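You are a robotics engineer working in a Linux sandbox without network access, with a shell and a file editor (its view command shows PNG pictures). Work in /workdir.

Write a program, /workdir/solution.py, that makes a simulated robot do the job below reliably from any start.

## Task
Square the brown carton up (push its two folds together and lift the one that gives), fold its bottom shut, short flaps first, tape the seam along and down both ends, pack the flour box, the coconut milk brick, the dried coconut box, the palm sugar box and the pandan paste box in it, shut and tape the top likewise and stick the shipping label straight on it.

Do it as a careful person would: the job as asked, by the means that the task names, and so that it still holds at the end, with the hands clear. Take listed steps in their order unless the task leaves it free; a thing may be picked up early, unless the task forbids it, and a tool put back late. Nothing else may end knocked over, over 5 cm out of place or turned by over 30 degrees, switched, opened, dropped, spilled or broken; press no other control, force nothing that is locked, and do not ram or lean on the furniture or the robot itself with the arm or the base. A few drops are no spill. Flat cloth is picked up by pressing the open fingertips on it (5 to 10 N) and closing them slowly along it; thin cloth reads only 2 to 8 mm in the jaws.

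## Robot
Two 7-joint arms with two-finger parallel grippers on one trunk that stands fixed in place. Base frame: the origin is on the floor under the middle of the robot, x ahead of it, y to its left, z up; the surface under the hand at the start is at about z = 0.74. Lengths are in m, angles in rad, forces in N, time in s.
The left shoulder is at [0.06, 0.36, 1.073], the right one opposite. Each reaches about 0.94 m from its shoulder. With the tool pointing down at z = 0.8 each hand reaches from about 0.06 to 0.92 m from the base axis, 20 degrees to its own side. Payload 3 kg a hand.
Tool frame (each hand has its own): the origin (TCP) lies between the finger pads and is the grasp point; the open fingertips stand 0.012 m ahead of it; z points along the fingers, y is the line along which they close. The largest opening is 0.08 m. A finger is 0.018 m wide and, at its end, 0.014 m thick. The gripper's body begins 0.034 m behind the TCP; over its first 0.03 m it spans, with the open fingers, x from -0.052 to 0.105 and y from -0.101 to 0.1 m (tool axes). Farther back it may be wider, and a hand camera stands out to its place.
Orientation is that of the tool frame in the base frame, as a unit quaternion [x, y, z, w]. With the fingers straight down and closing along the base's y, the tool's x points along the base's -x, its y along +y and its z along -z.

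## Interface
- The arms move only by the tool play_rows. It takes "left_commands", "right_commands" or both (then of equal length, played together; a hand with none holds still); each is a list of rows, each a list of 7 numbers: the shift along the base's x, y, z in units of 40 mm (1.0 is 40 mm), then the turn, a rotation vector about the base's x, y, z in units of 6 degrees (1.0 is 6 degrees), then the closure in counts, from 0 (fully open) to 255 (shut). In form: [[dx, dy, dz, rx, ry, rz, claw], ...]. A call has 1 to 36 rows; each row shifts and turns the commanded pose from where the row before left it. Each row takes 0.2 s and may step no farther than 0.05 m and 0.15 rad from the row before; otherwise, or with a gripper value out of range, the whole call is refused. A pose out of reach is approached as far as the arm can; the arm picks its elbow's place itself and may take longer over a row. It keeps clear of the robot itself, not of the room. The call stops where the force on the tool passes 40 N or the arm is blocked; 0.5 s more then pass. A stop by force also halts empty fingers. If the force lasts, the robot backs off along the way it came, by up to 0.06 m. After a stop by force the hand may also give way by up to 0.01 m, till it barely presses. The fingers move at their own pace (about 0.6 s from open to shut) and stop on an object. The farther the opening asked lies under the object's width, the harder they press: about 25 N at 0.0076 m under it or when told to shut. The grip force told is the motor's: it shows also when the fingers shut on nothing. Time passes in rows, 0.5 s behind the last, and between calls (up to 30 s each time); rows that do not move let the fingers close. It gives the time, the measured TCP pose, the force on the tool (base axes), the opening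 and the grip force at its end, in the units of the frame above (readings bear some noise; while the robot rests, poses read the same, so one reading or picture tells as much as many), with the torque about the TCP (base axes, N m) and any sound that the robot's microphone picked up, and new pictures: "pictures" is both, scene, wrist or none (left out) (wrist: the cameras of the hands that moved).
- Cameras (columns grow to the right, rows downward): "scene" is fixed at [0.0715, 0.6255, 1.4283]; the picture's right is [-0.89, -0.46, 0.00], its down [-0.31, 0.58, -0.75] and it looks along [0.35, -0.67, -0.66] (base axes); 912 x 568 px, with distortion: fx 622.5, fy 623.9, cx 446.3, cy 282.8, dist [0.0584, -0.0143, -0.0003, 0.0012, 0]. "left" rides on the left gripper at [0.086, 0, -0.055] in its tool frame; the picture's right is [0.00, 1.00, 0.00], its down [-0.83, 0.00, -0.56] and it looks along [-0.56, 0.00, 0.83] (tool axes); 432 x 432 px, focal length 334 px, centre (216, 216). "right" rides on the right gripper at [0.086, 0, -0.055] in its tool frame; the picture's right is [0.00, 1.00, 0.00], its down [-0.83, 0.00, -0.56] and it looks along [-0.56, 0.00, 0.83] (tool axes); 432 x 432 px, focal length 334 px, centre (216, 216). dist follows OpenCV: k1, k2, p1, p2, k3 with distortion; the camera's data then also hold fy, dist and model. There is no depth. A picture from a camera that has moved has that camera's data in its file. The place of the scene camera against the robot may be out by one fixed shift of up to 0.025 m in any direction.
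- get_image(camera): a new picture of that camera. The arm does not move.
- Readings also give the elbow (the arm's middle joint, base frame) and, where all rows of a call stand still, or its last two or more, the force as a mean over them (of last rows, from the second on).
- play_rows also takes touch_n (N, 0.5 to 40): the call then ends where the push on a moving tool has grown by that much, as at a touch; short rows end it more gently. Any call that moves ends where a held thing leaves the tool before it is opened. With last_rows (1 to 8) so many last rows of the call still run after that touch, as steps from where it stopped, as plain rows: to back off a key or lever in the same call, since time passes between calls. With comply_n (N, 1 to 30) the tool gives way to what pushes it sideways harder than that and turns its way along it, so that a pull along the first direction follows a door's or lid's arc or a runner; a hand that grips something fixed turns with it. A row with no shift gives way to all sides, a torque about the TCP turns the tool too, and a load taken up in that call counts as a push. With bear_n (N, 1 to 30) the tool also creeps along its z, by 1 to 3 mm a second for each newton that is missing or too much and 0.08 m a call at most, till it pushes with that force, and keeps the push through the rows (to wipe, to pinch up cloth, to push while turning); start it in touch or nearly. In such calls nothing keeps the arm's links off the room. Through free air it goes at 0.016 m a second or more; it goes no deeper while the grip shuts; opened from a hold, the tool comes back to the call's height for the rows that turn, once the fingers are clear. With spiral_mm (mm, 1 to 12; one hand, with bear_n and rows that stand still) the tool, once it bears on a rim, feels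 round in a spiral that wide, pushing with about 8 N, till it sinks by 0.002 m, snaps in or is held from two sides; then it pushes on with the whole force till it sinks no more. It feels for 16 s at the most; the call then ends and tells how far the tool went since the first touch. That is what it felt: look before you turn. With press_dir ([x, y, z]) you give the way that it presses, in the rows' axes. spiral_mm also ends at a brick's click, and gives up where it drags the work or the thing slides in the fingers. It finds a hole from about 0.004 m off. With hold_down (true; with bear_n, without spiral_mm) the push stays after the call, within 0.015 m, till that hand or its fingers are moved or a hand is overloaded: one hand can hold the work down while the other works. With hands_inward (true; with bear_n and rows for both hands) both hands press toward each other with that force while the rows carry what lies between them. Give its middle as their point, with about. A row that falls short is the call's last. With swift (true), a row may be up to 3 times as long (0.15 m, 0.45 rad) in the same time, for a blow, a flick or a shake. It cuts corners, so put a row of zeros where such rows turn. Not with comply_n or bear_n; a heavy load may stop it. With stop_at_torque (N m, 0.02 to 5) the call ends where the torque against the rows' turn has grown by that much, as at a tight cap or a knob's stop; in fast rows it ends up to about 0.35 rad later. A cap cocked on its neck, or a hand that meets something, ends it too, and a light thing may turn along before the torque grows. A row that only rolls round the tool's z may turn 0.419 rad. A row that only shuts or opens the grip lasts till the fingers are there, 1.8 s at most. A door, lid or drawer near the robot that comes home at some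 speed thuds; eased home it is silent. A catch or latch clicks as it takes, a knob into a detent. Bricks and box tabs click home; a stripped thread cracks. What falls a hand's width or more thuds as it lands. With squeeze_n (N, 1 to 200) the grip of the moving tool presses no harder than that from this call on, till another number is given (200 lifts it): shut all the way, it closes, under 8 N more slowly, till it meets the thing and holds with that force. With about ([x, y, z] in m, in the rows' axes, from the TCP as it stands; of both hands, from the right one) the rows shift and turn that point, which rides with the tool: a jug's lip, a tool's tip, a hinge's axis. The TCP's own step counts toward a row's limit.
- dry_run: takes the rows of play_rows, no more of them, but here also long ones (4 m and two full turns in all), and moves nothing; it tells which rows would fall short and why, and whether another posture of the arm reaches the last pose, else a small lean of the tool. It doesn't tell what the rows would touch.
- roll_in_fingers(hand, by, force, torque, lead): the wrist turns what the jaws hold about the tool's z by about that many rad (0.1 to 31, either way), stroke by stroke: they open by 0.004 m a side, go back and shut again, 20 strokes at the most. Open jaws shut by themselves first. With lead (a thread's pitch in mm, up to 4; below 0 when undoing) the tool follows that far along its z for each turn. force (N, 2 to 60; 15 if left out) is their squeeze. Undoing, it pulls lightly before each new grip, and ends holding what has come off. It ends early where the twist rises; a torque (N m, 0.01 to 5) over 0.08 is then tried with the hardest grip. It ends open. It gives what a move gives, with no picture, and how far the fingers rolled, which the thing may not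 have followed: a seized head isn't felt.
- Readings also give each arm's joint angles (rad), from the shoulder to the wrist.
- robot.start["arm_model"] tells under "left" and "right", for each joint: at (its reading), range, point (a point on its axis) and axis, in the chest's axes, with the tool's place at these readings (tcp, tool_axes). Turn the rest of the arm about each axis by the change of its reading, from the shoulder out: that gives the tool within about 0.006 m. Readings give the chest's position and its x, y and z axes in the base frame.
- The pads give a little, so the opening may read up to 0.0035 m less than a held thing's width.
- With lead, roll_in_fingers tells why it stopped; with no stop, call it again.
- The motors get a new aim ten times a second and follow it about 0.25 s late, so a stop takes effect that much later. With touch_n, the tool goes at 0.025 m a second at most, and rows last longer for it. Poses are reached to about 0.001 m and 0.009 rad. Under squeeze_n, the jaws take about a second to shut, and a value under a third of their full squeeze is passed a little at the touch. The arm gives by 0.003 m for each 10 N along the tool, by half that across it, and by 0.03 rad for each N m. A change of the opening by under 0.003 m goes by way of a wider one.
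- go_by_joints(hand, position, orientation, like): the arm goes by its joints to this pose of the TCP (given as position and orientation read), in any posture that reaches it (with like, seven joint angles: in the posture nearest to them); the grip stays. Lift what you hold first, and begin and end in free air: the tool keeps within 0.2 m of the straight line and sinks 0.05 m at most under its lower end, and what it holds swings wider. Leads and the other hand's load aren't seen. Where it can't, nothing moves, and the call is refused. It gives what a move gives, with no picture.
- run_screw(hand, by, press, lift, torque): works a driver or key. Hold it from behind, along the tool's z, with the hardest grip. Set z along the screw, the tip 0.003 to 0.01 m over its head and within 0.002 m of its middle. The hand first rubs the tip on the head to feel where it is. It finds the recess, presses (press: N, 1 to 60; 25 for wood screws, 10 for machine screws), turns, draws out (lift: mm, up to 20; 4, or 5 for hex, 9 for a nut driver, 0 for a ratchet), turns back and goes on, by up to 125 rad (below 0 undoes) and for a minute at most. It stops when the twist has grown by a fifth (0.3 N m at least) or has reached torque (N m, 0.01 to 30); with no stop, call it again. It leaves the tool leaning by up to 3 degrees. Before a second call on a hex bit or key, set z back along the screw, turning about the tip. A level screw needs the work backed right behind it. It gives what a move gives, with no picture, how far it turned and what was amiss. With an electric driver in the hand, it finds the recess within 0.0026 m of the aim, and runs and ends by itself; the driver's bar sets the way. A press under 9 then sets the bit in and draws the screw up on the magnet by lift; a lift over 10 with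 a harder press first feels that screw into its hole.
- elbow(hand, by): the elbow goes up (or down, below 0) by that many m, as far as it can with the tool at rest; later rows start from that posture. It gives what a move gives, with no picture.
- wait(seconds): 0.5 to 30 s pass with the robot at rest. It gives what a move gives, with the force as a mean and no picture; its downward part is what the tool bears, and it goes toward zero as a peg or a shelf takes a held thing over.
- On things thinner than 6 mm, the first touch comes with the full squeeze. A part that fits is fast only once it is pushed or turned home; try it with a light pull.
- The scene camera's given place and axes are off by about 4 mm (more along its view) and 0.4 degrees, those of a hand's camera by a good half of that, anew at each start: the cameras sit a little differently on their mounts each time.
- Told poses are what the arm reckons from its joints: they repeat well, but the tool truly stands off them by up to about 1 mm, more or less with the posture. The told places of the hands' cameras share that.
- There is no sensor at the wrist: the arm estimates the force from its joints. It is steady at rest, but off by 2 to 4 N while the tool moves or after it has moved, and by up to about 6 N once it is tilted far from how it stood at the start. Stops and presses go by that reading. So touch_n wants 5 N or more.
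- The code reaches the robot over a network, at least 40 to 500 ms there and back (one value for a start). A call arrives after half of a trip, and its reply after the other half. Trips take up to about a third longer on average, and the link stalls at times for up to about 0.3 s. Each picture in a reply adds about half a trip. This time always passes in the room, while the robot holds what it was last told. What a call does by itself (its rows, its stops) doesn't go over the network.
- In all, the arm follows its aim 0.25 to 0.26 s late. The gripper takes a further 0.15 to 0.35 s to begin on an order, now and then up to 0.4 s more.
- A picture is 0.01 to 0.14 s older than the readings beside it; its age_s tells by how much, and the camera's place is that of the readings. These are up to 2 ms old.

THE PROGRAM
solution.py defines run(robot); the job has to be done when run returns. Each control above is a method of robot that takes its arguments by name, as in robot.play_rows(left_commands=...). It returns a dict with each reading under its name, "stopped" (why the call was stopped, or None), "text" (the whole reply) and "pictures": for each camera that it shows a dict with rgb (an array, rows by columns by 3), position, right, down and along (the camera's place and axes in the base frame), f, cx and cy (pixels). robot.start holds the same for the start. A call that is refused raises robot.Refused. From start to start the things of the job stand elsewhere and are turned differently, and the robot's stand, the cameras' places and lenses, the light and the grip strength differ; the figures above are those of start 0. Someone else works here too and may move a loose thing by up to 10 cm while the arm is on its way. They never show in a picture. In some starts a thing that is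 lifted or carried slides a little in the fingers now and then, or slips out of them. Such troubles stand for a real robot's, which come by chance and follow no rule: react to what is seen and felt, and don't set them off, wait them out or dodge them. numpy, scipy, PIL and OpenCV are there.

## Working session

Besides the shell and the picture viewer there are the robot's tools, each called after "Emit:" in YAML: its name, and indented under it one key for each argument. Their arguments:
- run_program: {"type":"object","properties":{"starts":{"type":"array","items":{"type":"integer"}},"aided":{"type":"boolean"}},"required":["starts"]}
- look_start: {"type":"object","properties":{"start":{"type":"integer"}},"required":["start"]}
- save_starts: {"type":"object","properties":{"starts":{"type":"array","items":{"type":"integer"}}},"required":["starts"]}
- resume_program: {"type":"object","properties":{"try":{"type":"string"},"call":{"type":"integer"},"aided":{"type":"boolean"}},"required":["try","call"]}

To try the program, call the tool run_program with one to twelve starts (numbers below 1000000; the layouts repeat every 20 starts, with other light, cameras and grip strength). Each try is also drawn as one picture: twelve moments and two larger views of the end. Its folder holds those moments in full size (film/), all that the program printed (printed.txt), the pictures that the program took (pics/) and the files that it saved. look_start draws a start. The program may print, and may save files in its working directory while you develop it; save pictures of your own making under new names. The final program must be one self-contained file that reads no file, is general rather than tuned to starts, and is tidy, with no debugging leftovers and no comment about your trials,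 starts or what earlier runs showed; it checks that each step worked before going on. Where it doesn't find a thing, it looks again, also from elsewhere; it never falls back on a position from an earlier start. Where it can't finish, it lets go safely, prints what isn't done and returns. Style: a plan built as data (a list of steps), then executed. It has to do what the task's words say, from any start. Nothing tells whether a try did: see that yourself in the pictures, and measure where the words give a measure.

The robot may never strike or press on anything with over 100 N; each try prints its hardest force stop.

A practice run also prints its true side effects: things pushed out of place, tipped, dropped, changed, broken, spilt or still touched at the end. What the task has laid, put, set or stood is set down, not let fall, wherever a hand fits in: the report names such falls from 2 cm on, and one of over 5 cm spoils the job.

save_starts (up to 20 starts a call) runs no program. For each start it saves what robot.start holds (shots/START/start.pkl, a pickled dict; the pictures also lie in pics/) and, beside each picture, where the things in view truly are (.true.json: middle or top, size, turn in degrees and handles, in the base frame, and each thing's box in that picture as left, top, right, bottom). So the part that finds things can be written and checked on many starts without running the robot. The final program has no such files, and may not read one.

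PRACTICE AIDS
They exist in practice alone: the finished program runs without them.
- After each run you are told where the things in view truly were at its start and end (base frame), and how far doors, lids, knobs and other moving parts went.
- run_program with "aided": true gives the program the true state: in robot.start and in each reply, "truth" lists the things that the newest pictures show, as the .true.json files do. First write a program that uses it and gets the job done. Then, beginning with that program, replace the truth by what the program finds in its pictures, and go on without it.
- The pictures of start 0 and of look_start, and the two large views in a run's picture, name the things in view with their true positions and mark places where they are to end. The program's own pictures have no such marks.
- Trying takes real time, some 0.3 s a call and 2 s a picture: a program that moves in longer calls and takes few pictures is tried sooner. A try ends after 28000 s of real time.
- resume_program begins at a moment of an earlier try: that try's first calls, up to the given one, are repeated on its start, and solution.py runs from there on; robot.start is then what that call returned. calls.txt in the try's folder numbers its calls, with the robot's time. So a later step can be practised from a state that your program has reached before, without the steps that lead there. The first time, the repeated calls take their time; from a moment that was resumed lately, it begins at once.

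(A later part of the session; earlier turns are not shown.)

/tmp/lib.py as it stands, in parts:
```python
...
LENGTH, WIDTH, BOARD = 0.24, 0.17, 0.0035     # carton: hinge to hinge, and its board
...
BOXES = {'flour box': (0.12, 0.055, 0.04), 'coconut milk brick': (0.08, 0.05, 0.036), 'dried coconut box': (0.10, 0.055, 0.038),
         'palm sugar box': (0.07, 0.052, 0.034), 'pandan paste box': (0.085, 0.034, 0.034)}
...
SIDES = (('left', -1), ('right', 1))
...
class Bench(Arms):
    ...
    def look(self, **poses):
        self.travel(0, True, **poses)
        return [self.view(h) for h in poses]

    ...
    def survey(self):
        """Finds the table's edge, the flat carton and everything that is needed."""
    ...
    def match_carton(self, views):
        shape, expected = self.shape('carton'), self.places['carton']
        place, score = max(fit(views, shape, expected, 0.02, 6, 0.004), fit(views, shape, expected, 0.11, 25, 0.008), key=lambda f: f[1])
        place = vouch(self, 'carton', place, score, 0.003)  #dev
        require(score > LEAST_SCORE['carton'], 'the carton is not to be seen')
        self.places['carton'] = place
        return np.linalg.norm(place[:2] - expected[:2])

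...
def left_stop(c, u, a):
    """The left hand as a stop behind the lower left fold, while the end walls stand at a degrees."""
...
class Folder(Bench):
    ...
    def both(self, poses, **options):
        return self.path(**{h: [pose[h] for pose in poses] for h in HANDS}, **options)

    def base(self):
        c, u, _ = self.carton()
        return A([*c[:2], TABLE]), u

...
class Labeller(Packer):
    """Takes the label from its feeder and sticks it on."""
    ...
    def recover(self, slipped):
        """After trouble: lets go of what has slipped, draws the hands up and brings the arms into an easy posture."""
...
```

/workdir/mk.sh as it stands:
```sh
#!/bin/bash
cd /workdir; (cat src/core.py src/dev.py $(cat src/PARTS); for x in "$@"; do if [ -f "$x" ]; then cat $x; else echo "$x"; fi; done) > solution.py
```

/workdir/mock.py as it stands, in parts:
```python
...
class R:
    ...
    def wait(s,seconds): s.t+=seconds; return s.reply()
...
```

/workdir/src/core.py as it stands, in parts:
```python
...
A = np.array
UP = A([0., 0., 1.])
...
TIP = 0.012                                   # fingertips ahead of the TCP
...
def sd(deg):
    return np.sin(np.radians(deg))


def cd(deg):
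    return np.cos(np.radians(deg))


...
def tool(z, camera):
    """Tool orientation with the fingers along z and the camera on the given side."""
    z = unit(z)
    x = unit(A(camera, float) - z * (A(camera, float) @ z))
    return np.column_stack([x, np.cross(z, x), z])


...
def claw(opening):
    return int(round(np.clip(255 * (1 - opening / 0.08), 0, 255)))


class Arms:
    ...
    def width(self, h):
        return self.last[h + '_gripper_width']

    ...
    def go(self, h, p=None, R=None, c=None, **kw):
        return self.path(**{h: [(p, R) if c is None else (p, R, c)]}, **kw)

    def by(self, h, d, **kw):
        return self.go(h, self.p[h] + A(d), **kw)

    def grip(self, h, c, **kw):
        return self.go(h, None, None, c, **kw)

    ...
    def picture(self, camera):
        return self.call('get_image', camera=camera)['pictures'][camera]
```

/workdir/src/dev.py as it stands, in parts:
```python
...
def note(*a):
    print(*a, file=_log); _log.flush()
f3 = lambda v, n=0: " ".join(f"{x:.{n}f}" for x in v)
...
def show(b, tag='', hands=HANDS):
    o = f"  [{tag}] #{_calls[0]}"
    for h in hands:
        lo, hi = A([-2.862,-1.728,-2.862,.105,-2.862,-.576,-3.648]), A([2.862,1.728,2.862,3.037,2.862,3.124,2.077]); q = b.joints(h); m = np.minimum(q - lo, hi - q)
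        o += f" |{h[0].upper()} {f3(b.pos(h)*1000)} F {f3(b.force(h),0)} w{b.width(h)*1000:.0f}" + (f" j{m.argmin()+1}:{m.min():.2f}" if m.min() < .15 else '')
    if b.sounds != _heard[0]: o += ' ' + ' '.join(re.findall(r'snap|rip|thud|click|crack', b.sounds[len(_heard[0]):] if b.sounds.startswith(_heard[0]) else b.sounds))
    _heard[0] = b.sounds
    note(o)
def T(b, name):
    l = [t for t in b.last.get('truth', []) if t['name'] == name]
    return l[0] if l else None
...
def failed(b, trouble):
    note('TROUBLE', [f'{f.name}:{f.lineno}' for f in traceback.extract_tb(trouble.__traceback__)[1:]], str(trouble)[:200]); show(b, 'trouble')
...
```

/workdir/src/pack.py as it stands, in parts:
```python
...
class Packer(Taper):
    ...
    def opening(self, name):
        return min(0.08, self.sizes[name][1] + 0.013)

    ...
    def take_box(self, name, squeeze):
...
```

```bash
cd /workdir && ls runs | tail -12; cat tb lg2 lg5; head -40 runs/068_start8/log.txt | cut -c1-200; for s in 0 1 2 3 5 9 10 15 19; do grep -E "beside|touch\]|given|risen" runs/068_start$s/log.txt | head -4 | cut -c1-120; echo; done
```

```text
067_start4
067_start7
068_start0
068_start1
068_start10
068_start15
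068_start19
068_start2
068_start3
068_start5
068_start8
068_start9
#!/usr/bin/env python3
import sys,re,glob
L=open('/workdir/solution.py').read().split('\n')
for d in sorted(glob.glob(f'/workdir/runs/{sys.argv[1]}*'),key=lambda d:int(d.split('start')[1])):
    if len(sys.argv)>2 and d.split('start')[1] not in sys.argv[2:]: continue
    G=open(d+'/log.txt').read().split('\n'); st=''; print('==',d.split('_')[1])
    for i,l in enumerate(G):
        m=re.match(r'(\d+) ',l)
        if m: st=m.group(1)
        if l.startswith('TROUBLE'):
            fs=[f for f in re.findall(r"'(\w+:\d+)'",l) if f.split(':')[0] not in ('path','go','by','both','require','travel','look','pack','tape')][-2:]
            why=l.split('] ',1)[1]; why=re.sub(r'the force on the tool passed its limit at| \(the readings.*|stopped in |the ','',why)[:60]
            if G[i-1].startswith('SHORT'): why=re.sub(r'.*\(row (\d+): ','r\\1 ',G[i-1])[:75].replace('the ','')
            print(' ',st,','.join(fs),why,re.sub(r'\s*\[trouble\]','',G[i+1]))
#!/bin/bash
# lg2 run regex [tail]
for d in $(ls -dv /workdir/runs/$1_start*); do echo "== ${d##*/}"; grep -E "${2:-.}" $d/log.txt | sed 's/; the commanded pose.*//; s/ (the readings are from after the stop)//' | cut -c1-${4:-170} | tail -${3:-12}; grep -A3 Traceback $d/printed.txt | head -0; tail -4 $d/printed.txt | grep -E "Error|line [0-9]"; done
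#!/usr/bin/env python3
import sys,re,glob
for d in sorted(glob.glob(f'/workdir/runs/{sys.argv[1]}*'),key=lambda d:int(d.split('start')[1])):
    L=open(d+'/log.txt').read().split('\n'); o=d.split('_')[1]
    for i,l in enumerate(L):
        if 'gun in hand' in l: o+='\n  G '+' '.join(l.split()[3:6])
        m=re.match(r'\s*\[\((.*)\)\] #',l)
        if m and 'shift' in L[i+1]:
            s=[float(x) for x in re.findall(r'-?[\d.]+(?:e-\d+)?',m.group(1).replace('np.float64',''))]; f=L[i+1].split()
            snd=''.join(x[0].upper() for x in re.findall('rip|snap',l))
            wall=abs(s[0])>.1215
            o+=f" |{s[1]*1000:.0f},{s[2]:.0f} {f[0]} s{float(f[4]):.0f} {f[6][1:]}{snd}" if wall else f" /{s[0]*1000:.0f} {f[2]}{snd}"
    print(o)
0 find everything #0 t=0 real=0
   carton 0.44 @ 583 -101 -90 err 0.5 -0.5 0.1  (s2)
front 0.397 back 0.835
   wooden pu 0.73 @ 602 327 -90 err -1.3 2.5 0.0 z 41 (s2)
   flour box 1.02 @ 574 159 -65 err -3.1 1.2 0.2 z 20 (s4)
   coconut m 1.11 @ 458 243 31 err -3.0 1.3 0.7 z 18 (s4)
   dried coc 1.18 @ 770 -54 88 err -1.2 1.3 0.3 z 19 (s4)
   palm suga 0.57 @ 761 -313 1 err -10.0 -18.1 87.8 !! z 17 (s4)
   pandan pa 0.99 @ 708 89 -16 err -3.2 1.5 -0.6 z 17 (s4)
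   gun 1.23 @ 521 -556 10 err -1.8 3.4 -0.3 z 29 (s4)
   label 1.65 @ 701 191 1 err -2.4 1.1 0.5 z 75 (s4)
1 push the folds together #6 t=8 real=13
   carton 0.50 @ 583 -101 -90 err -0.2 -0.5 0.1  bW=178 lW=2 rW=2 (s6)
  [beside] #11 |L 583 34 755 F 0 -1 -2 w46 |R 584 -405 757 F -1 1 -1 w46
STOPPED stopped in row 11 (right hand): the force on the tool changed by as much as was asked; the commanded pose now lies on the row's line, as far along as the tool got
  [touch] #12 |L 584 38 755 F 1 -0 -2 w46 |R 583 -391 757 F 1 1 -1 w46
  [given] #15 |L 585 46 754 F -2 16 -1 w46 |R 583 -382 768 F -1 -19 0 w46
STOPPED stopped in row 13 (right hand): the force on the tool passed its limit at 46 N (the readings are from after the stop); the commanded pose is now the measured one
TROUBLE ['push_folds_together:891', 'both:840', 'path:167'] stopped in row 13 (right hand): the force on the tool passed its limit at 46 N (the readings are from after the stop); the commanded pose is
  [trouble] #16 |L 585 50 754 F 0 1 -2 w46 |R 585 -357 872 F 0 0 -2 w46
   shear 2 0.61 0.25 0.21 0.20 0.19 0.16 0.14 0.24 0.12 0.15 0.12 0.12 0.18 0.15 0.13 0.11 0.16 0.11 0.11
   carton 0.61 @ 586 -80 -90 err 0.8 -0.1 -0.3  bW=178 lW=2 rW=2 (s7)
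   carton 0.53 @ 585 -81 -90 err -0.1 -0.5 -0.1  bW=178 lW=2 rW=2 (s9)
  [beside] #31 |L 585 53 755 F 1 -1 -0 w46 |R 584 -385 756 F -1 1 -1 w46
STOPPED stopped in row 10 (right hand): the force on the tool changed by as much as was asked; the commanded pose now lies on the row's line, as far along as the tool got
  [touch] #32 |L 586 57 754 F 0 0 -1 w46 |R 584 -372 757 F -2 -0 -1 w46
  [given] #35 |L 586 63 754 F 0 16 2 w46 |R 584 -363 768 F -1 -18 -2 w46
STOPPED stopped in row 12 (right hand): the force on the tool passed its limit at 44 N (the readings are from after the stop); the commanded pose is now the measured one
TROUBLE ['push_folds_together:891', 'both:840', 'path:167'] stopped in row 12 (right hand): the force on the tool passed its limit at 44 N (the readings are from after the stop); the commanded pose is
  [trouble] #36 |L 587 68 754 F 0 -0 -2 w46 |R 585 -341 867 F -2 1 -0 w46
   shear 2 0.60 0.26 0.21 0.19 0.16 0.09 0.14 0.19 0.11 0.16 0.14 0.13 0.16 0.17 0.12 0.14 0.14 0.08 0.15
   carton 0.60 @ 587 -63 -90 err -0.1 0.1 -0.4  bW=178 lW=2 rW=2 (s10)
   carton 0.52 @ 586 -63 -90 err -1.1 -0.3 -0.1  bW=178 lW=2 rW=2 (s12)
  [beside] #51 |L 586 71 754 F -0 -1 -2 w46 |R 584 -367 757 F -2 1 -1 w46
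STOPPED stopped in row 9 (right hand): the force on the tool changed by as much as was asked; the commanded pose now lies on the row's line, as far along as the tool got
  [touch] #52 |L 586 74 755 F -1 -0 -1 w46 |R 584 -354 757 F -1 -0 0 w46
  [given] #55 |L 588 81 754 F -1 17 1 w46 |R 584 -346 768 F 0 -18 0 w46
STOPPED stopped in row 13 (right hand): the force on the tool passed its limit at 46 N (the readings are from after the stop); the commanded pose is now the measured one
TROUBLE ['push_folds_together:891', 'both:840', 'path:167'] stopped in row 13 (right hand): the force on the tool passed its limit at 46 N (the readings are from after the stop); the commanded pose is
  [trouble] #56 |L 588 86 754 F -0 -1 -0 w46 |R 585 -322 869 F -3 1 -0 w46
  [beside] #11 |L 387 137 755 F -1 0 0 w46 |R 361 -301 756 F -0 0 0 w46
  [touch] #12 |L 387 139 755 F 0 1 -1 w46 |R 362 -290 756 F 1 -1 -0 w46
  [given] #15 |L 388 146 755 F 2 24 -0 w46 |R 362 -280 768 F -0 -27 2 w46
  [risen] #16 |L 386 101 764 F -0 5 -2 w46 |R 370 -157 899 F 2 -5 2 w46

  [beside] #11 |L 362 103 754 F 0 -0 0 w46 |R 459 -324 757 F -0 0 2 w46
  [touch] #12 |L 361 104 754 F 0 1 0 w46 |R 457 -314 756 F -0 -2 -1 w46
  [given] #15 |L 359 111 754 F -5 21 2 w46 |R 455 -305 768 F 4 -25 0 w46
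  [risen] #16 |L 370 68 763 F 0 4 -0 w46 |R 427 -184 899 F 1 -5 2 w46

  [beside] #11 |L 445 91 754 F 1 0 0 w46 |R 503 -343 756 F -1 -0 1 w46
  [touch] #12 |L 445 93 754 F 0 1 1 w46 |R 501 -332 757 F 0 -2 0 w46
  [given] #15 |L 445 100 754 F -3 20 4 w46 |R 500 -323 769 F 2 -23 1 w46
  [risen] #16 |L 451 57 763 F -2 3 0 w46 |R 485 -199 899 F 1 -3 1 w46

  [beside] #11 |L 432 88 755 F -0 -0 0 w46 |R 433 -351 757 F 1 0 -0 w46
  [touch] #12 |L 432 90 755 F -0 2 -0 w46 |R 432 -339 757 F 1 -1 -1 w46
  [given] #15 |L 433 98 755 F 0 21 2 w46 |R 432 -329 768 F 2 -23 2 w46
  [risen] #16 |L 432 53 764 F 0 3 0 w46 |R 433 -205 900 F 2 -4 2 w46

  [beside] #11 |L 535 135 756 F 0 -1 3 w46 |R 534 -303 756 F -1 -1 0 w46
  [touch] #12 |L 535 138 755 F 1 -1 2 w46 |R 535 -291 757 F -1 -1 -0 w46
  [given] #15 |L 536 145 755 F -0 17 2 w46 |R 534 -282 768 F -1 -21 0 w46
  [risen] #16 |L 535 101 764 F 0 2 1 w46 |R 535 -158 900 F -0 -4 2 w46

  [beside] #11 |L 433 79 756 F -0 1 1 w46 |R 505 -353 757 F -1 -0 2 w46
  [touch] #12 |L 433 82 755 F 0 2 1 w46 |R 504 -341 757 F -0 -2 2 w46
  [given] #15 |L 432 88 755 F -3 19 5 w46 |R 502 -334 768 F 4 -25 1 w46
  [risen] #16 |L 440 46 764 F -1 3 1 w46 |R 482 -210 899 F 1 -6 2 w46

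  [beside] #11 |L 354 86 754 F 1 0 0 w46 |R 441 -344 756 F -1 1 -0 w46
  [touch] #12 |L 354 88 754 F 1 0 0 w46 |R 438 -332 757 F 0 -1 -2 w46
  [given] #15 |L 352 95 753 F -3 19 3 w46 |R 436 -323 768 F 5 -22 0 w46
  [risen] #16 |L 361 52 763 F -1 2 -2 w46 |R 413 -201 899 F 0 -3 1 w46

  [beside] #11 |L 418 134 755 F -2 0 1 w46 |R 432 -305 757 F 0 0 2 w46
  [touch] #12 |L 418 134 755 F -1 0 0 w46 |R 430 -294 757 F 5 -2 -1 w46
  [given] #15 |L 418 142 755 F -1 21 1 w46 |R 429 -284 767 F 4 -23 -0 w46
  [risen] #16 |L 419 98 764 F -1 3 -2 w46 |R 426 -160 899 F 3 -2 -0 w46

  [beside] #11 |L 401 61 754 F -3 2 1 w46 |R 492 -367 757 F -0 2 2 w46
  [touch] #12 |L 401 64 754 F -2 2 -0 w46 |R 489 -355 756 F -1 0 -0 w46
  [given] #15 |L 400 70 754 F -7 19 2 w46 |R 487 -347 768 F 4 -23 2 w46
  [risen] #16 |L 408 28 763 F -2 4 -1 w46 |R 462 -225 899 F -1 -4 2 w46
```

```bash
cd /workdir && cat > exp/w1.py <<'EOF'
def run(robot):
    start = int(re.findall(r'start_?(\d+)', os.getcwd())[-1]) if re.findall(r'start_?(\d+)', os.getcwd()) else 0
    note('cwd', os.getcwd(), start)
    b = self = Labeller(robot)
    b.survey()
    if start % 20 != 8:
        force = {4: 10, 7: 12, 13: 15, 6: 18, 11: 21}[start]
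        for name in BOXES:
            try:
                h = b.take_box(name, force if name != 'pandan paste box' else force / 2)
                b.wait(2); show(b, name); note('     ff', b.last[h + '_finger_force'], b.width(h))
                b.go(h, b.taken_at[0], step=0.004, touch_n=6)
                b.grip(h, claw(b.opening(name))); b.held = None
                b.by(h, UP * 0.06)
                b.packed.append(name)
            except Trouble as t:
                failed(b, t); b.recover(False)
        return
    c, u = self.base()
    self.match_carton(self.look(**{h: (c + u * (0.085 + s * 0.16) + UP * 0.25, tool(-UP, s * u)) for h, s in SIDES}))
    c, u = self.base()
    z = u * sd(8) - UP * cd(8)
    beside = {'left': c - u * (LENGTH / 2 + 0.013) + UP * 0.003, 'right': c + u * (LENGTH / 2 + WIDTH + 0.015) + UP * 0.005}
    def hands(inward, up, clearing=0.):
        return {h: (beside[h] - s * u * inward - u * clearing * (s < 0) + UP * up - z * TIP, tool(z, s * u), 110) for h, s in SIDES}
    def log(tag):
        show(self, tag); self.picture('scene'); t = T(self, 'brown carton'); r = T(self, 'brown carton right wall')
        note('        ', t and f3(A(t['centre']) * 1000, 1), r and (r.get('now'), f3(A(r['centre']) * 1000, 1)))
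    self.both([hands(0.02, 0.1), hands(0.02, 0.03)])
    self.both([hands(0.02, 0.015), hands(0, 0.015, 0.008), hands(0, 0.012), hands(0, 0)], step=0.004, hold=1)
    self.by('right', -u * 0.03, step=0.002, touch_n=7)
    fold = self.p['right'] + self.R['right'] @ A([-0.009, 0, 0.006]) - u * 0.003
    log('touch')
    self.by('right', -u * 0.005, step=0.002); log('+5')
    if start == 8:
        self.by('right', UP * 0.012, step=0.003); log('lift')
        self.by('right', -u * 0.012, step=0.002, hold=2); log('+12')
    elif start == 28:
        self.by('right', UP * 0.012, step=0.003); log('lift')
        for k in range(7):
            self.by('right', -u * 0.004, step=0.002, hold=2); log('+4')
            if abs(self.force('right') @ u) > 30: break
    else:
        for k in range(6):
            self.by('right', -u * 0.004, step=0.002, hold=2); log('+4')
            if abs(self.force('right') @ u) > 24: break
        for k in range(3):
            self.by('right', UP * 0.005, step=0.003, hold=2); log('lift 5')
    def swing(a, shift, most):
        lean = np.interp(a, [10, 60, 120], [-8, -5, 0])
        Ra = tool(-u * sd(lean) - UP * cd(lean), u)
        contact = A([-0.009, 0, np.interp(most, [75, 103], [0.006, -0.008])])
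        at = fold + u * (shift + WIDTH * (cd(a) - cd(2))) + UP * WIDTH * (sd(a) - sd(2))
        return {'left': left_stop(c + u * shift, u, a), 'right': (at - Ra @ contact, Ra)}
    try:
        for a in range(13, 56, 6):
            self.both([swing(a, 0, a), swing(a + 3, 0, a)], hold=1); log(a + 3)
    except Trouble as t: failed(b, t)
EOF
grep -n "cwd\|getcwd" exp/*.py | head -3; ./mk.sh "LIMIT[:]=[300,600]" exp/w1.py && python3 -c "import solution"; rm -f log.txt
```

```text
exp/l1.py:5:    m = re.findall(r'start(\d+)', os.getcwd()); note(os.getcwd(), m, k)
exp/s2.py:3:    V = int(re.findall(r'start(\d+)', os.getcwd())[-1]) // 20 if re.findall(r'start(\d+)', os.getcwd()) else 0
exp/s2.py:4:    note(os.getcwd(), V)
```

Emit:
run_program:
  starts: [8,28,48,4,7,13,6,11]
  aided: true

```text
start 8: the program ran to its end; ended at 42 s after 30 calls; force stops 1, the hardest at 45 N; side effects: none; picture: runs/069_start8/film.png
truly, at the start (base frame, m): brown carton middle [0.583, -0.1, 0.742], turned -90.0 degrees; flour box middle [0.577, 0.158, 0.76], turned 115.0 degrees; brown carton inside top [0.538, -0.1, 0.828], turned -90.0 degrees; coconut milk brick middle [0.461, 0.242, 0.758], turned 30.0 degrees; dried coconut box middle [0.771, -0.055, 0.759], turned -92.0 degrees; palm sugar box middle [0.771, -0.295, 0.757], turned -87.0 degrees; pandan paste box middle [0.711, 0.087, 0.757], turned -15.0 degrees; shipping label middle [0.703, 0.19, 0.815], turned -90.0 degrees; brown carton back bottom flap middle [0.489, -0.27, 0.752], turned to 0.0 degrees (shut 90.0, open 0.0); brown carton right bottom flap middle [0.493, -0.305, 0.745], turned to -0.0 degrees (shut 90.0, open 0.0); brown carton back wall middle [0.583, -0.27, 0.752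], turned to 178.0 degrees (shut 90.0, open 0.0); label feeder middle [0.729, 0.19, 0.777], turned -90.0 degrees; wooden pusher middle [0.603, 0.325, 0.781], turned -90.0 degrees; brown carton right wall middle [0.583, -0.305, 0.745], turned to 2.0 degrees (shut 90.0, open 0.0); brown carton back top flap middle [0.677, -0.27, 0.752], turned to 0.0 degrees (shut 90.0, open 0.0); brown carton right top flap middle [0.673, -0.305, 0.745], turned to -0.0 degrees (shut 90.0, open 0.0)
truly, at the end (base frame, m): brown carton middle [0.584, -0.08, 0.742], turned -90.0 degrees; flour box middle [0.577, 0.158, 0.76], turned 115.0 degrees; brown carton inside top [0.54, -0.08, 0.829], turned -90.0 degrees; coconut milk brick middle [0.461, 0.242, 0.758], turned 30.0 degrees; dried coconut box middle [0.771, -0.055, 0.759], turned -92.0 degrees; palm sugar box middle [0.771, -0.295, 0.757], turned -87.0 degrees; brown carton left wall middle [0.584, -0.045, 0.749], turned to 2.0 degrees (shut 90.0, open 0.0); brown carton left top flap middle [0.674, -0.045, 0.748], turned to 0.3 degrees (shut 90.0, open 0.0); brown carton left bottom flap middle [0.494, -0.045, 0.748], turned to 0.2 degrees (shut 90.0, open 0.0); brown carton right wall middle [0.584, -0.285, 0.745], turned to 2.0 degrees (shut 90.0, open 0.0); brown carton front top flap middle [0.678, -0.08, 0.742], turned to 0.0 degrees (shut 90.0, open 0.0); brown carton back wall middle [0.584, -0.25, 0.752], turned to 178.0 degrees (shut 90.0, open 0.0); brown carton front bottom flap middle [0.491, -0.08, 0.742], turned to -0.0 degrees (shut 90.0, open 0.0); brown carton right top flap middle [0.674, -0.285, 0.745], turned to 0.0 degrees (shut 90.0, open 0.0); brown carton right bottom flap middle [0.494, -0.285, 0.745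], turned to 0.1 degrees (shut 90.0, open 0.0); brown carton back top flap middle [0.678, -0.25, 0.751], turned to 0.3 degrees (shut 90.0, open 0.0)
truly, parts that move: brown carton back bottom flap turns from 90 (shut) to 0 (open) degrees: 0 at the start, 0 to 0 on the way, 0 at the end; brown carton right bottom flap turns from 90 (shut) to 0 (open) degrees: -0 at the start, -0 to 0.1 on the way, 0.1 at the end; brown carton back wall turns from 90 (shut) to 0 (open) degrees: 178 at the start, 177.9 to 178 on the way, 178 at the end; brown carton right wall turns from 90 (shut) to 0 (open) degrees: 2 at the start, 2 to 2.1 on the way, 2 at the end; brown carton back top flap turns from 90 (shut) to 0 (open) degrees: 0 at the start, 0 to 0.3 on the way, 0.3 at the end; brown carton right top flap turns from 90 (shut) to 0 (open) degrees: -0 at the start, -0 to -0 on the way, 0 at the end; brown carton left bottom flap turns from 90 (shut) to 0 (open) degrees: 0 at the start, 0 to 0.2 on the way, 0.2 at the end; brown carton front bottom flap turns from 90 (shut) to 0 (open) degrees: 0 at the start, -0.1 to 0 on the way, -0 at the end

start 28: the program ran to its end; ended at 64 s after 45 calls; force stops 0; side effects: kit carton right is still touched; kit carton left is still touched; picture: runs/069_start28/film.png
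truly, at the start (base frame, m): brown carton middle [0.583, -0.1, 0.742], turned -90.0 degrees; flour box middle [0.577, 0.158, 0.76], turned 115.0 degrees; brown carton inside top [0.538, -0.1, 0.828], turned -90.0 degrees; coconut milk brick middle [0.461, 0.242, 0.758], turned 30.0 degrees; dried coconut box middle [0.771, -0.055, 0.759], turned -92.0 degrees; palm sugar box middle [0.771, -0.295, 0.757], turned -87.0 degrees; pandan paste box middle [0.711, 0.087, 0.757], turned -15.0 degrees; shipping label middle [0.703, 0.19, 0.815], turned -90.0 degrees; wooden pusher middle [0.603, 0.325, 0.781], turned -90.0 degrees; brown carton back wall middle [0.583, -0.27, 0.752], turned to 178.0 degrees (shut 90.0, open 0.0); brown carton back top flap middle [0.677, -0.27, 0.752], turned to 0.0 degrees (shut 90.0, open 0.0); crank handle middle [0.49, 0.376, 0.753], turned 0.0 degrees; brown carton right wall middle [0.583, -0.305, 0.745], turned to 2.0 degrees (shut 90.0, open 0.0); brown carton right top flap middle [0.673, -0.305, 0.745], turned to -0.0 degrees (shut 90.0, open 0.0); label feeder middle [0.729, 0.19, 0.777], turned -90.0 degrees; brown carton back bottom flap middle [0.489, -0.27, 0.752], turned to 0.0 degrees (shut 90.0, open 0.0)
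truly, at the end (base frame, m): brown carton middle [0.583, -0.093, 0.742], turned -90.0 degrees; flour box middle [0.577, 0.158, 0.76], turned 115.0 degrees; brown carton inside top [0.539, -0.093, 0.829], turned -90.0 degrees; coconut milk brick middle [0.461, 0.242, 0.758], turned 30.0 degrees; dried coconut box middle [0.771, -0.055, 0.759], turned -92.0 degrees; palm sugar box middle [0.771, -0.295, 0.757], turned -87.0 degrees; brown carton left wall middle [0.583, -0.015, 0.819], turned to 59.7 degrees (shut 90.0, open 0.0); brown carton right wall middle [0.583, -0.258, 0.816], turned to 59.7 degrees (shut 90.0, open 0.0); brown carton left top flap middle [0.673, -0.015, 0.819], turned to 0.0 degrees (shut 90.0, open 0.0); brown carton left bottom flap middle [0.494, -0.015, 0.819], turned to 0.0 degrees (shut 90.0, open 0.0); brown carton right bottom flap middle [0.493, -0.258, 0.816], turned to -0.0 degrees (shut 90.0, open 0.0); brown carton back wall middle [0.583, -0.179, 0.892], turned to 120.3 degrees (shut 90.0, open 0.0); brown carton right top flap middle [0.673, -0.258, 0.816], turned to -0.0 degrees (shut 90.0, open 0.0); brown carton back bottom flap middle [0.489, -0.179, 0.892], turned to 0.0 degrees (shut 90.0, open 0.0); brown carton back top flap middle [0.677, -0.18, 0.892], turned to 0.0 degrees (shut 90.0, open 0.0); brown carton front top flap middle [0.677, -0.093, 0.742], turned to 0.0 degrees (shut 90.0, open 0.0)
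truly, parts that move: brown carton back wall turns from 90 (shut) to 0 (open) degrees: 178 at the start, 120.3 to 178 on the way, 120.3 at the end; brown carton back top flap turns from 90 (shut) to 0 (open) degrees: 0 at the start, 0 to 0 on the way, 0 at the end; brown carton right wall turns from 90 (shut) to 0 (open) degrees: 2 at the start, 2 to 59.7 on the way, 59.7 at the end; brown carton right top flap turns from 90 (shut) to 0 (open) degrees: -0 at the start, -0 to -0 on the way, -0 at the end; brown carton back bottom flap turns from 90 (shut) to 0 (open) degrees: 0 at the start, 0 to 0 on the way, 0 at the end; brown carton left bottom flap turns from 90 (shut) to 0 (open) degrees: 0 at the start, 0 to 0 on the way, 0 at the end; brown carton front bottom flap turns from 90 (shut) to 0 (open) degrees: 0 at the start, 0 to 0 on the way, 0 at the end; brown carton left top flap turns from 90 (shut) to 0 (open) degrees: 0 at the start, 0 to 0 on the way, 0 at the end

start 48: the program ran to its end; ended at 48 s after 45 calls; force stops 0; side effects: kit carton right is still touched; kit carton left is still touched; picture: runs/069_start48/film.png
truly, at the start (base frame, m): flour box middle [0.577, 0.158, 0.76], turned 115.0 degrees; brown carton inside top [0.538, -0.1, 0.828], turned -90.0 degrees; coconut milk brick middle [0.461, 0.242, 0.758], turned 30.0 degrees; dried coconut box middle [0.771, -0.055, 0.759], turned -92.0 degrees; palm sugar box middle [0.771, -0.295, 0.757], turned -87.0 degrees; pandan paste box middle [0.711, 0.087, 0.757], turned -15.0 degrees; shipping label middle [0.703, 0.19, 0.815], turned -90.0 degrees; brown carton back wall middle [0.583, -0.27, 0.752], turned to 178.0 degrees (shut 90.0, open 0.0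); brown carton right wall middle [0.583, -0.305, 0.745], turned to 2.0 degrees (shut 90.0, open 0.0); brown carton back bottom flap middle [0.489, -0.27, 0.752], turned to 0.0 degrees (shut 90.0, open 0.0); brown carton back top flap middle [0.677, -0.27, 0.752], turned to 0.0 degrees (shut 90.0, open 0.0); brown carton right bottom flap middle [0.493, -0.305, 0.745], turned to -0.0 degrees (shut 90.0, open 0.0); brown carton right top flap middle [0.673, -0.305, 0.745], turned to -0.0 degrees (shut 90.0, open 0.0); wooden pusher middle [0.603, 0.325, 0.781], turned -90.0 degrees; label feeder middle [0.729, 0.19, 0.777], turned -90.0 degrees; brown carton front bottom flap middle [0.489, -0.1, 0.742], turned to 0.0 degrees (shut 90.0, open 0.0)
truly, at the end (base frame, m): brown carton middle [0.583, -0.095, 0.742], turned -90.0 degrees; flour box middle [0.577, 0.158, 0.76], turned 115.0 degrees; brown carton inside top [0.538, -0.095, 0.829], turned -90.0 degrees; coconut milk brick middle [0.461, 0.242, 0.758], turned 30.0 degrees; dried coconut box middle [0.771, -0.055, 0.759], turned -92.0 degrees; palm sugar box middle [0.771, -0.295, 0.757], turned -87.0 degrees; brown carton left wall middle [0.582, -0.017, 0.818], turned to 59.1 degrees (shut 90.0, open 0.0); brown carton right wall middle [0.583, -0.26, 0.816], turned to 59.1 degrees (shut 90.0, open 0.0); brown carton left top flap middle [0.672, -0.016, 0.818], turned to 0.0 degrees (shut 90.0, open 0.0); brown carton left bottom flap middle [0.492, -0.017, 0.818], turned to 0.0 degrees (shut 90.0, open 0.0); brown carton back wall middle [0.583, -0.182, 0.891], turned to 120.9 degrees (shut 90.0, open 0.0); brown carton right top flap middle [0.673, -0.259, 0.815], turned to -0.0 degrees (shut 90.0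, open 0.0); brown carton right bottom flap middle [0.493, -0.26, 0.815], turned to -0.0 degrees (shut 90.0, open 0.0); brown carton back top flap middle [0.677, -0.181, 0.891], turned to 0.0 degrees (shut 90.0, open 0.0); brown carton back bottom flap middle [0.489, -0.182, 0.891], turned to 0.0 degrees (shut 90.0, open 0.0); brown carton front top flap middle [0.676, -0.094, 0.742], turned to 0.0 degrees (shut 90.0, open 0.0)
truly, parts that move: brown carton back wall turns from 90 (shut) to 0 (open) degrees: 178 at the start, 120.9 to 178 on the way, 120.9 at the end; brown carton right wall turns from 90 (shut) to 0 (open) degrees: 2 at the start, 2 to 59.1 on the way, 59.1 at the end; brown carton back bottom flap turns from 90 (shut) to 0 (open) degrees: 0 at the start, 0 to 0 on the way, 0 at the end; brown carton back top flap turns from 90 (shut) to 0 (open) degrees: 0 at the start, 0 to 0 on the way, 0 at the end; brown carton right bottom flap turns from 90 (shut) to 0 (open) degrees: -0 at the start, -0 to -0 on the way, -0 at the end; brown carton right top flap turns from 90 (shut) to 0 (open) degrees: -0 at the start, -0 to -0 on the way, -0 at the end; brown carton front bottom flap turns from 90 (shut) to 0 (open) degrees: 0 at the start, 0 to 0 on the way, 0 at the end; brown carton left bottom flap turns from 90 (shut) to 0 (open) degrees: 0 at the start, 0 to 0 on the way, 0 at the end

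start 4: the program ran to its end; ended at 149 s after 68 calls; force stops 0; side effects: none; picture: runs/069_start4/film.png
truly, at the start (base frame, m): brown carton middle [0.518, -0.103, 0.742], turned -90.0 degrees; flour box middle [0.556, 0.106, 0.76], turned 20.0 degrees; brown carton inside top [0.473, -0.103, 0.828], turned -90.0 degrees; coconut milk brick middle [0.492, 0.274, 0.758], turned -14.0 degrees; dried coconut box middle [0.75, 0.028, 0.759], turned -112.0 degrees; palm sugar box middle [0.741, -0.165, 0.757], turned 2.0 degrees; pandan paste box middle [0.663, 0.21, 0.757], turned -151.0 degrees; shipping label middle [0.79, 0.185, 0.815], turned -59.0 degrees; wooden pusher middle [0.603, 0.325, 0.781], turned -90.0 degrees; brown carton back top flap middle [0.612, -0.273, 0.752], turned to 0.0 degrees (shut 90.0, open 0.0); brown carton front top flap middle [0.612, -0.103, 0.742], turned to 0.0 degrees (shut 90.0, open 0.0); brown carton back wall middle [0.518, -0.273, 0.752], turned to 178.0 degrees (shut 90.0, open 0.0); brown carton left top flap middle [0.608, -0.068, 0.749], turned to 0.0 degrees (shut 90.0, open 0.0); crank handle middle [0.49, 0.376, 0.753], turned 0.0 degrees; carton leaflet middle [0.932, -0.185, 0.873], turned -90.0 degrees; brown carton left wall middle [0.518, -0.068, 0.749], turned to 2.0 degrees (shut 90.0, open 0.0)
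truly, at the end (base frame, m): brown carton middle [0.518, -0.103, 0.742], turned -90.0 degrees; flour box middle [0.556, 0.106, 0.76], turned 19.0 degrees; coconut milk brick middle [0.492, 0.275, 0.758], turned -13.0 degrees; dried coconut box middle [0.75, 0.028, 0.759], turned -112.0 degrees; palm sugar box middle [0.741, -0.165, 0.757], turned 2.0 degrees; pandan paste box middle [0.662, 0.211, 0.757], turned -151.0 degrees; shipping label middle [0.79, 0.185, 0.815], turned -59.0 degrees; wooden pusher middle [0.603, 0.325, 0.781], turned -90.0 degrees; label feeder middle [0.813, 0.198, 0.777], turned -59.0 degrees; crank handle middle [0.49, 0.376, 0.753], turned 0.0 degrees; brown carton left top flap middle [0.608, -0.068, 0.749], turned to 0.0 degrees (shut 90.0, open 0.0); brown carton left wall middle [0.518, -0.068, 0.749], turned to 2.0 degrees (shut 90.0, open 0.0); brown carton front top flap middle [0.612, -0.103, 0.742], turned to 0.0 degrees (shut 90.0, open 0.0); brown carton right bottom flap middle [0.428, -0.308, 0.745], turned to -0.0 degrees (shut 90.0, open 0.0); grater frame middle [0.673, 0.56, 0.812], turned -90.0 degrees; brown carton back bottom flap middle [0.424, -0.273, 0.752], turned to 0.0 degrees (shut 90.0, open 0.0)
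truly, parts that move: brown carton back top flap turns from 90 (shut) to 0 (open) degrees: 0 at the start, 0 to 0 on the way, 0 at the end; brown carton front top flap turns from 90 (shut) to 0 (open) degrees: 0 at the start, 0 to 0 on the way, 0 at the end; brown carton back wall turns from 90 (shut) to 0 (open) degrees: 178 at the start, 178 to 178 on the way, 178 at the end; brown carton left top flap turns from 90 (shut) to 0 (open) degrees: 0 at the start, 0 to 0 on the way, 0 at the end; brown carton left wall turns from 90 (shut) to 0 (open) degrees: 2 at the start, 2 to 2 on the way, 2 at the end; brown carton left bottom flap turns from 90 (shut) to 0 (open) degrees: 0 at the start, 0 to 0 on the way, 0 at the end; brown carton front bottom flap turns from 90 (shut) to 0 (open) degrees: 0 at the start, 0 to 0 on the way, 0 at the end; brown carton back bottom flap turns from 90 (shut) to 0 (open) degrees: 0 at the start, 0 to 0 on the way, 0 at the end

start 7: the program ran to its end; ended at 133 s after 69 calls; force stops 0; side effects: none; picture: runs/069_start7/film.png
truly, at the start (base frame, m): flour box middle [0.463, 0.167, 0.76], turned 174.0 degrees; brown carton inside top [0.388, -0.046, 0.828], turned -93.0 degrees; coconut milk brick middle [0.472, 0.273, 0.758], turned 147.0 degrees; dried coconut box middle [0.663, -0.008, 0.759], turned -99.0 degrees; palm sugar box middle [0.662, -0.243, 0.757], turned -94.0 degrees; pandan paste box middle [0.644, 0.097, 0.757], turned -15.0 degrees; shipping label middle [0.619, 0.264, 0.815], turned -105.0 degrees; wooden pusher middle [0.503, 0.375, 0.781], turned -90.0 degrees; brown carton back top flap middle [0.519, -0.223, 0.752], turned to 0.0 degrees (shut 90.0, open 0.0); label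 feeder middle [0.644, 0.258, 0.777], turned -105.0 degrees; brown carton front top flap middle [0.527, -0.053, 0.742], turned to 0.0 degrees (shut 90.0, open 0.0); brown carton left top flap middle [0.525, -0.018, 0.749], turned to 0.0 degrees (shut 90.0, open 0.0); brown carton back wall middle [0.425, -0.218, 0.752], turned to 178.0 degrees (shut 90.0, open 0.0); carton leaflet middle [0.827, -0.112, 0.873], turned -89.0 degrees; crank handle middle [0.39, 0.426, 0.753], turned 0.0 degrees; brown carton left wall middle [0.435, -0.013, 0.749], turned to 2.0 degrees (shut 90.0, open 0.0)
truly, at the end (base frame, m): flour box middle [0.463, 0.165, 0.76], turned 174.0 degrees; brown carton inside top [0.388, -0.046, 0.828], turned -93.0 degrees; coconut milk brick middle [0.472, 0.273, 0.758], turned 147.0 degrees; dried coconut box middle [0.664, -0.008, 0.759], turned -99.0 degrees; palm sugar box middle [0.662, -0.243, 0.757], turned -94.0 degrees; pandan paste box middle [0.646, 0.103, 0.757], turned -16.0 degrees; shipping label middle [0.619, 0.264, 0.815], turned -105.0 degrees; label feeder middle [0.644, 0.258, 0.777], turned -105.0 degrees; brown carton left top flap middle [0.525, -0.018, 0.749], turned to 0.0 degrees (shut 90.0, open 0.0); brown carton front top flap middle [0.527, -0.053, 0.742], turned to 0.0 degrees (shut 90.0, open 0.0); brown carton left wall middle [0.435, -0.013, 0.749], turned to 2.0 degrees (shut 90.0, open 0.0); carton leaflet middle [0.827, -0.112, 0.873], turned -89.0 degrees; brown carton left bottom flap middle [0.345, -0.009, 0.749], turned to 0.0 degrees (shut 90.0, open 0.0); red tape gun middle [0.512, -0.476, 0.769], turned 10.0 degrees; brown carton front bottom flap middle [0.339, -0.044, 0.742], turned to 0.0 degrees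 (shut 90.0, open 0.0); brown carton back top flap middle [0.519, -0.223, 0.752], turned to 0.0 degrees (shut 90.0, open 0.0)
truly, parts that move: brown carton back top flap turns from 90 (shut) to 0 (open) degrees: 0 at the start, 0 to 0 on the way, 0 at the end; brown carton front top flap turns from 90 (shut) to 0 (open) degrees: 0 at the start, 0 to 0 on the way, 0 at the end; brown carton left top flap turns from 90 (shut) to 0 (open) degrees: 0 at the start, 0 to 0 on the way, 0 at the end; brown carton back wall turns from 90 (shut) to 0 (open) degrees: 178 at the start, 178 to 178 on the way, 178 at the end; brown carton left wall turns from 90 (shut) to 0 (open) degrees: 2 at the start, 2 to 2 on the way, 2 at the end; brown carton back bottom flap turns from 90 (shut) to 0 (open) degrees: 0 at the start, 0 to 0 on the way, 0 at the end; brown carton front bottom flap turns from 90 (shut) to 0 (open) degrees: 0 at the start, 0 to 0 on the way, 0 at the end; brown carton left bottom flap turns from 90 (shut) to 0 (open) degrees: 0 at the start, 0 to 0 on the way, 0 at the end

start 13: the program ran to its end; ended at 141 s after 69 calls; force stops 0; side effects: none; picture: runs/069_start13/film.png
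truly, at the start (base frame, m): flour box middle [0.435, 0.137, 0.76], turned -23.0 degrees; brown carton inside top [0.484, -0.062, 0.828], turned -95.0 degrees; coconut milk brick middle [0.435, 0.283, 0.758], turned -148.0 degrees; dried coconut box middle [0.732, 0.083, 0.759], turned -84.0 degrees; palm sugar box middle [0.717, -0.248, 0.757], turned 24.0 degrees; pandan paste box middle [0.538, 0.247, 0.757], turned -115.0 degrees; shipping label middle [0.634, 0.242, 0.815], turned -94.0 degrees; label feeder middle [0.66, 0.24, 0.777], turned -94.0 degrees; wooden pusher middle [0.553, 0.375, 0.781], turned -90.0 degrees; brown carton back wall middle [0.514, -0.235, 0.752], turned to 178.0 degrees (shut 90.0, open 0.0); brown carton back bottom flap middle [0.421, -0.227, 0.752], turned to 0.0 degrees (shut 90.0, open 0.0); brown carton right wall middle [0.511, -0.27, 0.745], turned to 2.0 degrees (shut 90.0, open 0.0); brown carton back top flap middle [0.608, -0.243, 0.752], turned to 0.0 degrees (shut 90.0, open 0.0); brown carton right bottom flap middle [0.421, -0.262, 0.745], turned to -0.0 degrees (shut 90.0, open 0.0); brown carton right top flap middle [0.601, -0.277, 0.745], turned to -0.0 degrees (shut 90.0, open 0.0); brown carton front bottom flap middle [0.435, -0.057, 0.742], turned to 0.0 degrees (shut 90.0, open 0.0)
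truly, at the end (base frame, m): flour box middle [0.435, 0.138, 0.76], turned -23.0 degrees; brown carton inside top [0.484, -0.062, 0.828], turned -95.0 degrees; coconut milk brick middle [0.434, 0.284, 0.758], turned -148.0 degrees; palm sugar box middle [0.717, -0.249, 0.757], turned 24.0 degrees; pandan paste box middle [0.544, 0.244, 0.757], turned -114.0 degrees; shipping label middle [0.634, 0.242, 0.815], turned -94.0 degrees; label feeder middle [0.66, 0.24, 0.777], turned -94.0 degrees; wooden pusher middle [0.553, 0.375, 0.781], turned -90.0 degrees; crank handle middle [0.44, 0.426, 0.753], turned 0.0 degrees; brown carton left wall middle [0.532, -0.03, 0.749], turned to 2.0 degrees (shut 90.0, open 0.0); brown carton left bottom flap middle [0.442, -0.023, 0.749], turned to 0.0 degrees (shut 90.0, open 0.0); brown carton left top flap middle [0.621, -0.038, 0.749], turned to 0.0 degrees (shut 90.0, open 0.0); brown carton front bottom flap middle [0.435, -0.057, 0.742], turned to 0.0 degrees (shut 90.0, open 0.0); thumb nut middle [0.413, 0.523, 0.754], turned 90.0 degrees; brown carton front top flap middle [0.622, -0.073, 0.742], turned to 0.0 degrees (shut 90.0, open 0.0); red tape gun middle [0.566, -0.449, 0.769], turned 15.0 degrees
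truly, parts that move: brown carton back wall turns from 90 (shut) to 0 (open) degrees: 178 at the start, 178 to 178 on the way, 178 at the end; brown carton back bottom flap turns from 90 (shut) to 0 (open) degrees: 0 at the start, 0 to 0 on the way, 0 at the end; brown carton right wall turns from 90 (shut) to 0 (open) degrees: 2 at the start, 2 to 2 on the way, 2 at the end; brown carton back top flap turns from 90 (shut) to 0 (open) degrees: 0 at the start, 0 to 0 on the way, 0 at the end; brown carton right bottom flap turns from 90 (shut) to 0 (open) degrees: -0 at the start, -0 to -0 on the way, -0 at the end; brown carton right top flap turns from 90 (shut) to 0 (open) degrees: -0 at the start, -0 to -0 on the way, -0 at the end; brown carton front bottom flap turns from 90 (shut) to 0 (open) degrees: 0 at the start, 0 to 0 on the way, 0 at the end; brown carton left bottom flap turns from 90 (shut) to 0 (open) degrees: 0 at the start, 0 to 0 on the way, 0 at the end

start 6: the program ran to its end; ended at 164 s after 72 calls; force stops 0; side effects: none; picture: runs/069_start6/film.png
truly, at the start (base frame, m): flour box middle [0.414, 0.133, 0.76], turned 173.0 degrees; brown carton inside top [0.388, -0.05, 0.828], turned -90.0 degrees; coconut milk brick middle [0.299, 0.288, 0.758], turned 44.0 degrees; dried coconut box middle [0.621, -0.005, 0.759], turned -92.0 degrees; palm sugar box middle [0.621, -0.245, 0.757], turned -87.0 degrees; pandan paste box middle [0.406, 0.226, 0.757], turned 31.0 degrees; shipping label middle [0.553, 0.24, 0.815], turned -90.0 degrees; brown carton back top flap middle [0.527, -0.22, 0.752], turned to 0.0 degrees (shut 90.0, open 0.0); brown carton right top flap middle [0.523, -0.255, 0.745], turned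 to -0.0 degrees (shut 90.0, open 0.0); carton leaflet middle [0.782, -0.135, 0.873], turned -90.0 degrees; brown carton back wall middle [0.433, -0.22, 0.752], turned to 178.0 degrees (shut 90.0, open 0.0); brown carton right wall middle [0.433, -0.255, 0.745], turned to 2.0 degrees (shut 90.0, open 0.0); label feeder middle [0.579, 0.24, 0.777], turned -90.0 degrees; wooden pusher middle [0.453, 0.375, 0.781], turned -90.0 degrees; red tape gun middle [0.462, -0.476, 0.769], turned 10.0 degrees; brown carton front top flap middle [0.527, -0.05, 0.742], turned to 0.0 degrees (shut 90.0, open 0.0)
truly, at the end (base frame, m): brown carton middle [0.433, -0.05, 0.742], turned -90.0 degrees; flour box middle [0.414, 0.133, 0.76], turned 173.0 degrees; brown carton inside top [0.388, -0.05, 0.828], turned -90.0 degrees; coconut milk brick middle [0.298, 0.288, 0.758], turned 44.0 degrees; dried coconut box middle [0.621, -0.005, 0.759], turned -92.0 degrees; palm sugar box middle [0.623, -0.245, 0.757], turned -87.0 degrees; pandan paste box middle [0.405, 0.226, 0.757], turned 30.0 degrees; shipping label middle [0.553, 0.24, 0.815], turned -90.0 degrees; wooden pusher middle [0.453, 0.375, 0.781], turned -90.0 degrees; label feeder middle [0.579, 0.24, 0.777], turned -90.0 degrees; crank handle middle [0.341, 0.426, 0.753], turned 0.0 degrees; brown carton left wall middle [0.433, -0.015, 0.749], turned to 2.0 degrees (shut 90.0, open 0.0); brown carton left bottom flap middle [0.343, -0.015, 0.749], turned to 0.0 degrees (shut 90.0, open 0.0); brown carton left top flap middle [0.523, -0.015, 0.749], turned to 0.0 degrees (shut 90.0, open 0.0); brown carton front bottom flap middle [0.339, -0.05, 0.742], turned to 0.0 degrees (shut 90.0, open 0.0); thumb nut middle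 [0.313, 0.523, 0.754], turned 90.0 degrees
truly, parts that move: brown carton back top flap turns from 90 (shut) to 0 (open) degrees: 0 at the start, 0 to 0 on the way, 0 at the end; brown carton right top flap turns from 90 (shut) to 0 (open) degrees: -0 at the start, -0 to -0 on the way, -0 at the end; brown carton back wall turns from 90 (shut) to 0 (open) degrees: 178 at the start, 178 to 178 on the way, 178 at the end; brown carton right wall turns from 90 (shut) to 0 (open) degrees: 2 at the start, 2 to 2 on the way, 2 at the end; brown carton front top flap turns from 90 (shut) to 0 (open) degrees: 0 at the start, 0 to 0 on the way, 0 at the end; brown carton back bottom flap turns from 90 (shut) to 0 (open) degrees: 0 at the start, 0 to 0 on the way, 0 at the end; brown carton left wall turns from 90 (shut) to 0 (open) degrees: 2 at the start, 2 to 2 on the way, 2 at the end; brown carton front bottom flap turns from 90 (shut) to 0 (open) degrees: 0 at the start, 0 to 0 on the way, 0 at the end

start 11: the program ran to its end; ended at 118 s after 70 calls; force stops 0; side effects: none; picture: runs/069_start11/film.png
truly, at the start (base frame, m): flour box middle [0.471, 0.083, 0.76], turned 179.0 degrees; brown carton inside top [0.409, -0.099, 0.828], turned -82.0 degrees; coconut milk brick middle [0.412, 0.171, 0.758], turned -177.0 degrees; dried coconut box middle [0.667, -0.128, 0.759], turned 86.0 degrees; palm sugar box middle [0.673, -0.342, 0.757], turned -172.0 degrees; pandan paste box middle [0.545, 0.182, 0.757], turned -120.0 degrees; shipping label middle [0.694, 0.182, 0.815], turned -116.0 degrees; label feeder middle [0.717, 0.17, 0.777], turned -116.0 degrees; wooden pusher middle [0.503, 0.325, 0.781], turned -90.0 degrees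; brown carton back wall middle [0.477, -0.261, 0.752], turned to 178.0 degrees (shut 90.0, open 0.0); brown carton back top flap middle [0.57, -0.248, 0.752], turned to 0.0 degrees (shut 90.0, open 0.0); brown carton right wall middle [0.482, -0.296, 0.745], turned to 2.0 degrees (shut 90.0, open 0.0); brown carton right top flap middle [0.571, -0.283, 0.745], turned to -0.0 degrees (shut 90.0, open 0.0); brown carton back bottom flap middle [0.384, -0.274, 0.752], turned to 0.0 degrees (shut 90.0, open 0.0); brown carton right bottom flap middle [0.393, -0.308, 0.745], turned to -0.0 degrees (shut 90.0, open 0.0); brown carton front top flap middle [0.546, -0.08, 0.742], turned to 0.0 degrees (shut 90.0, open 0.0)
truly, at the end (base frame, m): flour box middle [0.471, 0.083, 0.76], turned 179.0 degrees; coconut milk brick middle [0.408, 0.238, 0.758], turned -177.0 degrees; dried coconut box middle [0.667, -0.129, 0.759], turned 86.0 degrees; palm sugar box middle [0.673, -0.341, 0.757], turned -172.0 degrees; pandan paste box middle [0.55, 0.179, 0.757], turned -120.0 degrees; shipping label middle [0.694, 0.182, 0.815], turned -116.0 degrees; wooden pusher middle [0.503, 0.325, 0.781], turned -90.0 degrees; label feeder middle [0.717, 0.17, 0.777], turned -116.0 degrees; brown carton left top flap middle [0.537, -0.045, 0.749], turned to 0.0 degrees (shut 90.0, open 0.0); crank handle middle [0.391, 0.376, 0.753], turned 0.0 degrees; brown carton left wall middle [0.448, -0.058, 0.749], turned to 2.0 degrees (shut 90.0, open 0.0); brown carton left bottom flap middle [0.359, -0.071, 0.749], turned to 0.0 degrees (shut 90.0, open 0.0); red tape gun middle [0.49, -0.513, 0.769], turned 7.0 degrees; brown carton front bottom flap middle [0.36, -0.106, 0.742], turned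 to 0.0 degrees (shut 90.0, open 0.0); brown carton right bottom flap middle [0.393, -0.308, 0.745], turned to -0.0 degrees (shut 90.0, open 0.0); brown carton back bottom flap middle [0.384, -0.274, 0.752], turned to 0.0 degrees (shut 90.0, open 0.0)
truly, parts that move: brown carton back wall turns from 90 (shut) to 0 (open) degrees: 178 at the start, 178 to 178 on the way, 178 at the end; brown carton back top flap turns from 90 (shut) to 0 (open) degrees: 0 at the start, 0 to 0 on the way, 0 at the end; brown carton right wall turns from 90 (shut) to 0 (open) degrees: 2 at the start, 2 to 2 on the way, 2 at the end; brown carton right top flap turns from 90 (shut) to 0 (open) degrees: -0 at the start, -0 to -0 on the way, -0 at the end; brown carton back bottom flap turns from 90 (shut) to 0 (open) degrees: 0 at the start, 0 to 0 on the way, 0 at the end; brown carton right bottom flap turns from 90 (shut) to 0 (open) degrees: -0 at the start, -0 to -0 on the way, -0 at the end; brown carton front top flap turns from 90 (shut) to 0 (open) degrees: 0 at the start, 0 to 0 on the way, 0 at the end; brown carton left bottom flap turns from 90 (shut) to 0 (open) degrees: 0 at the start, 0 to 0 on the way, 0 at the end
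```

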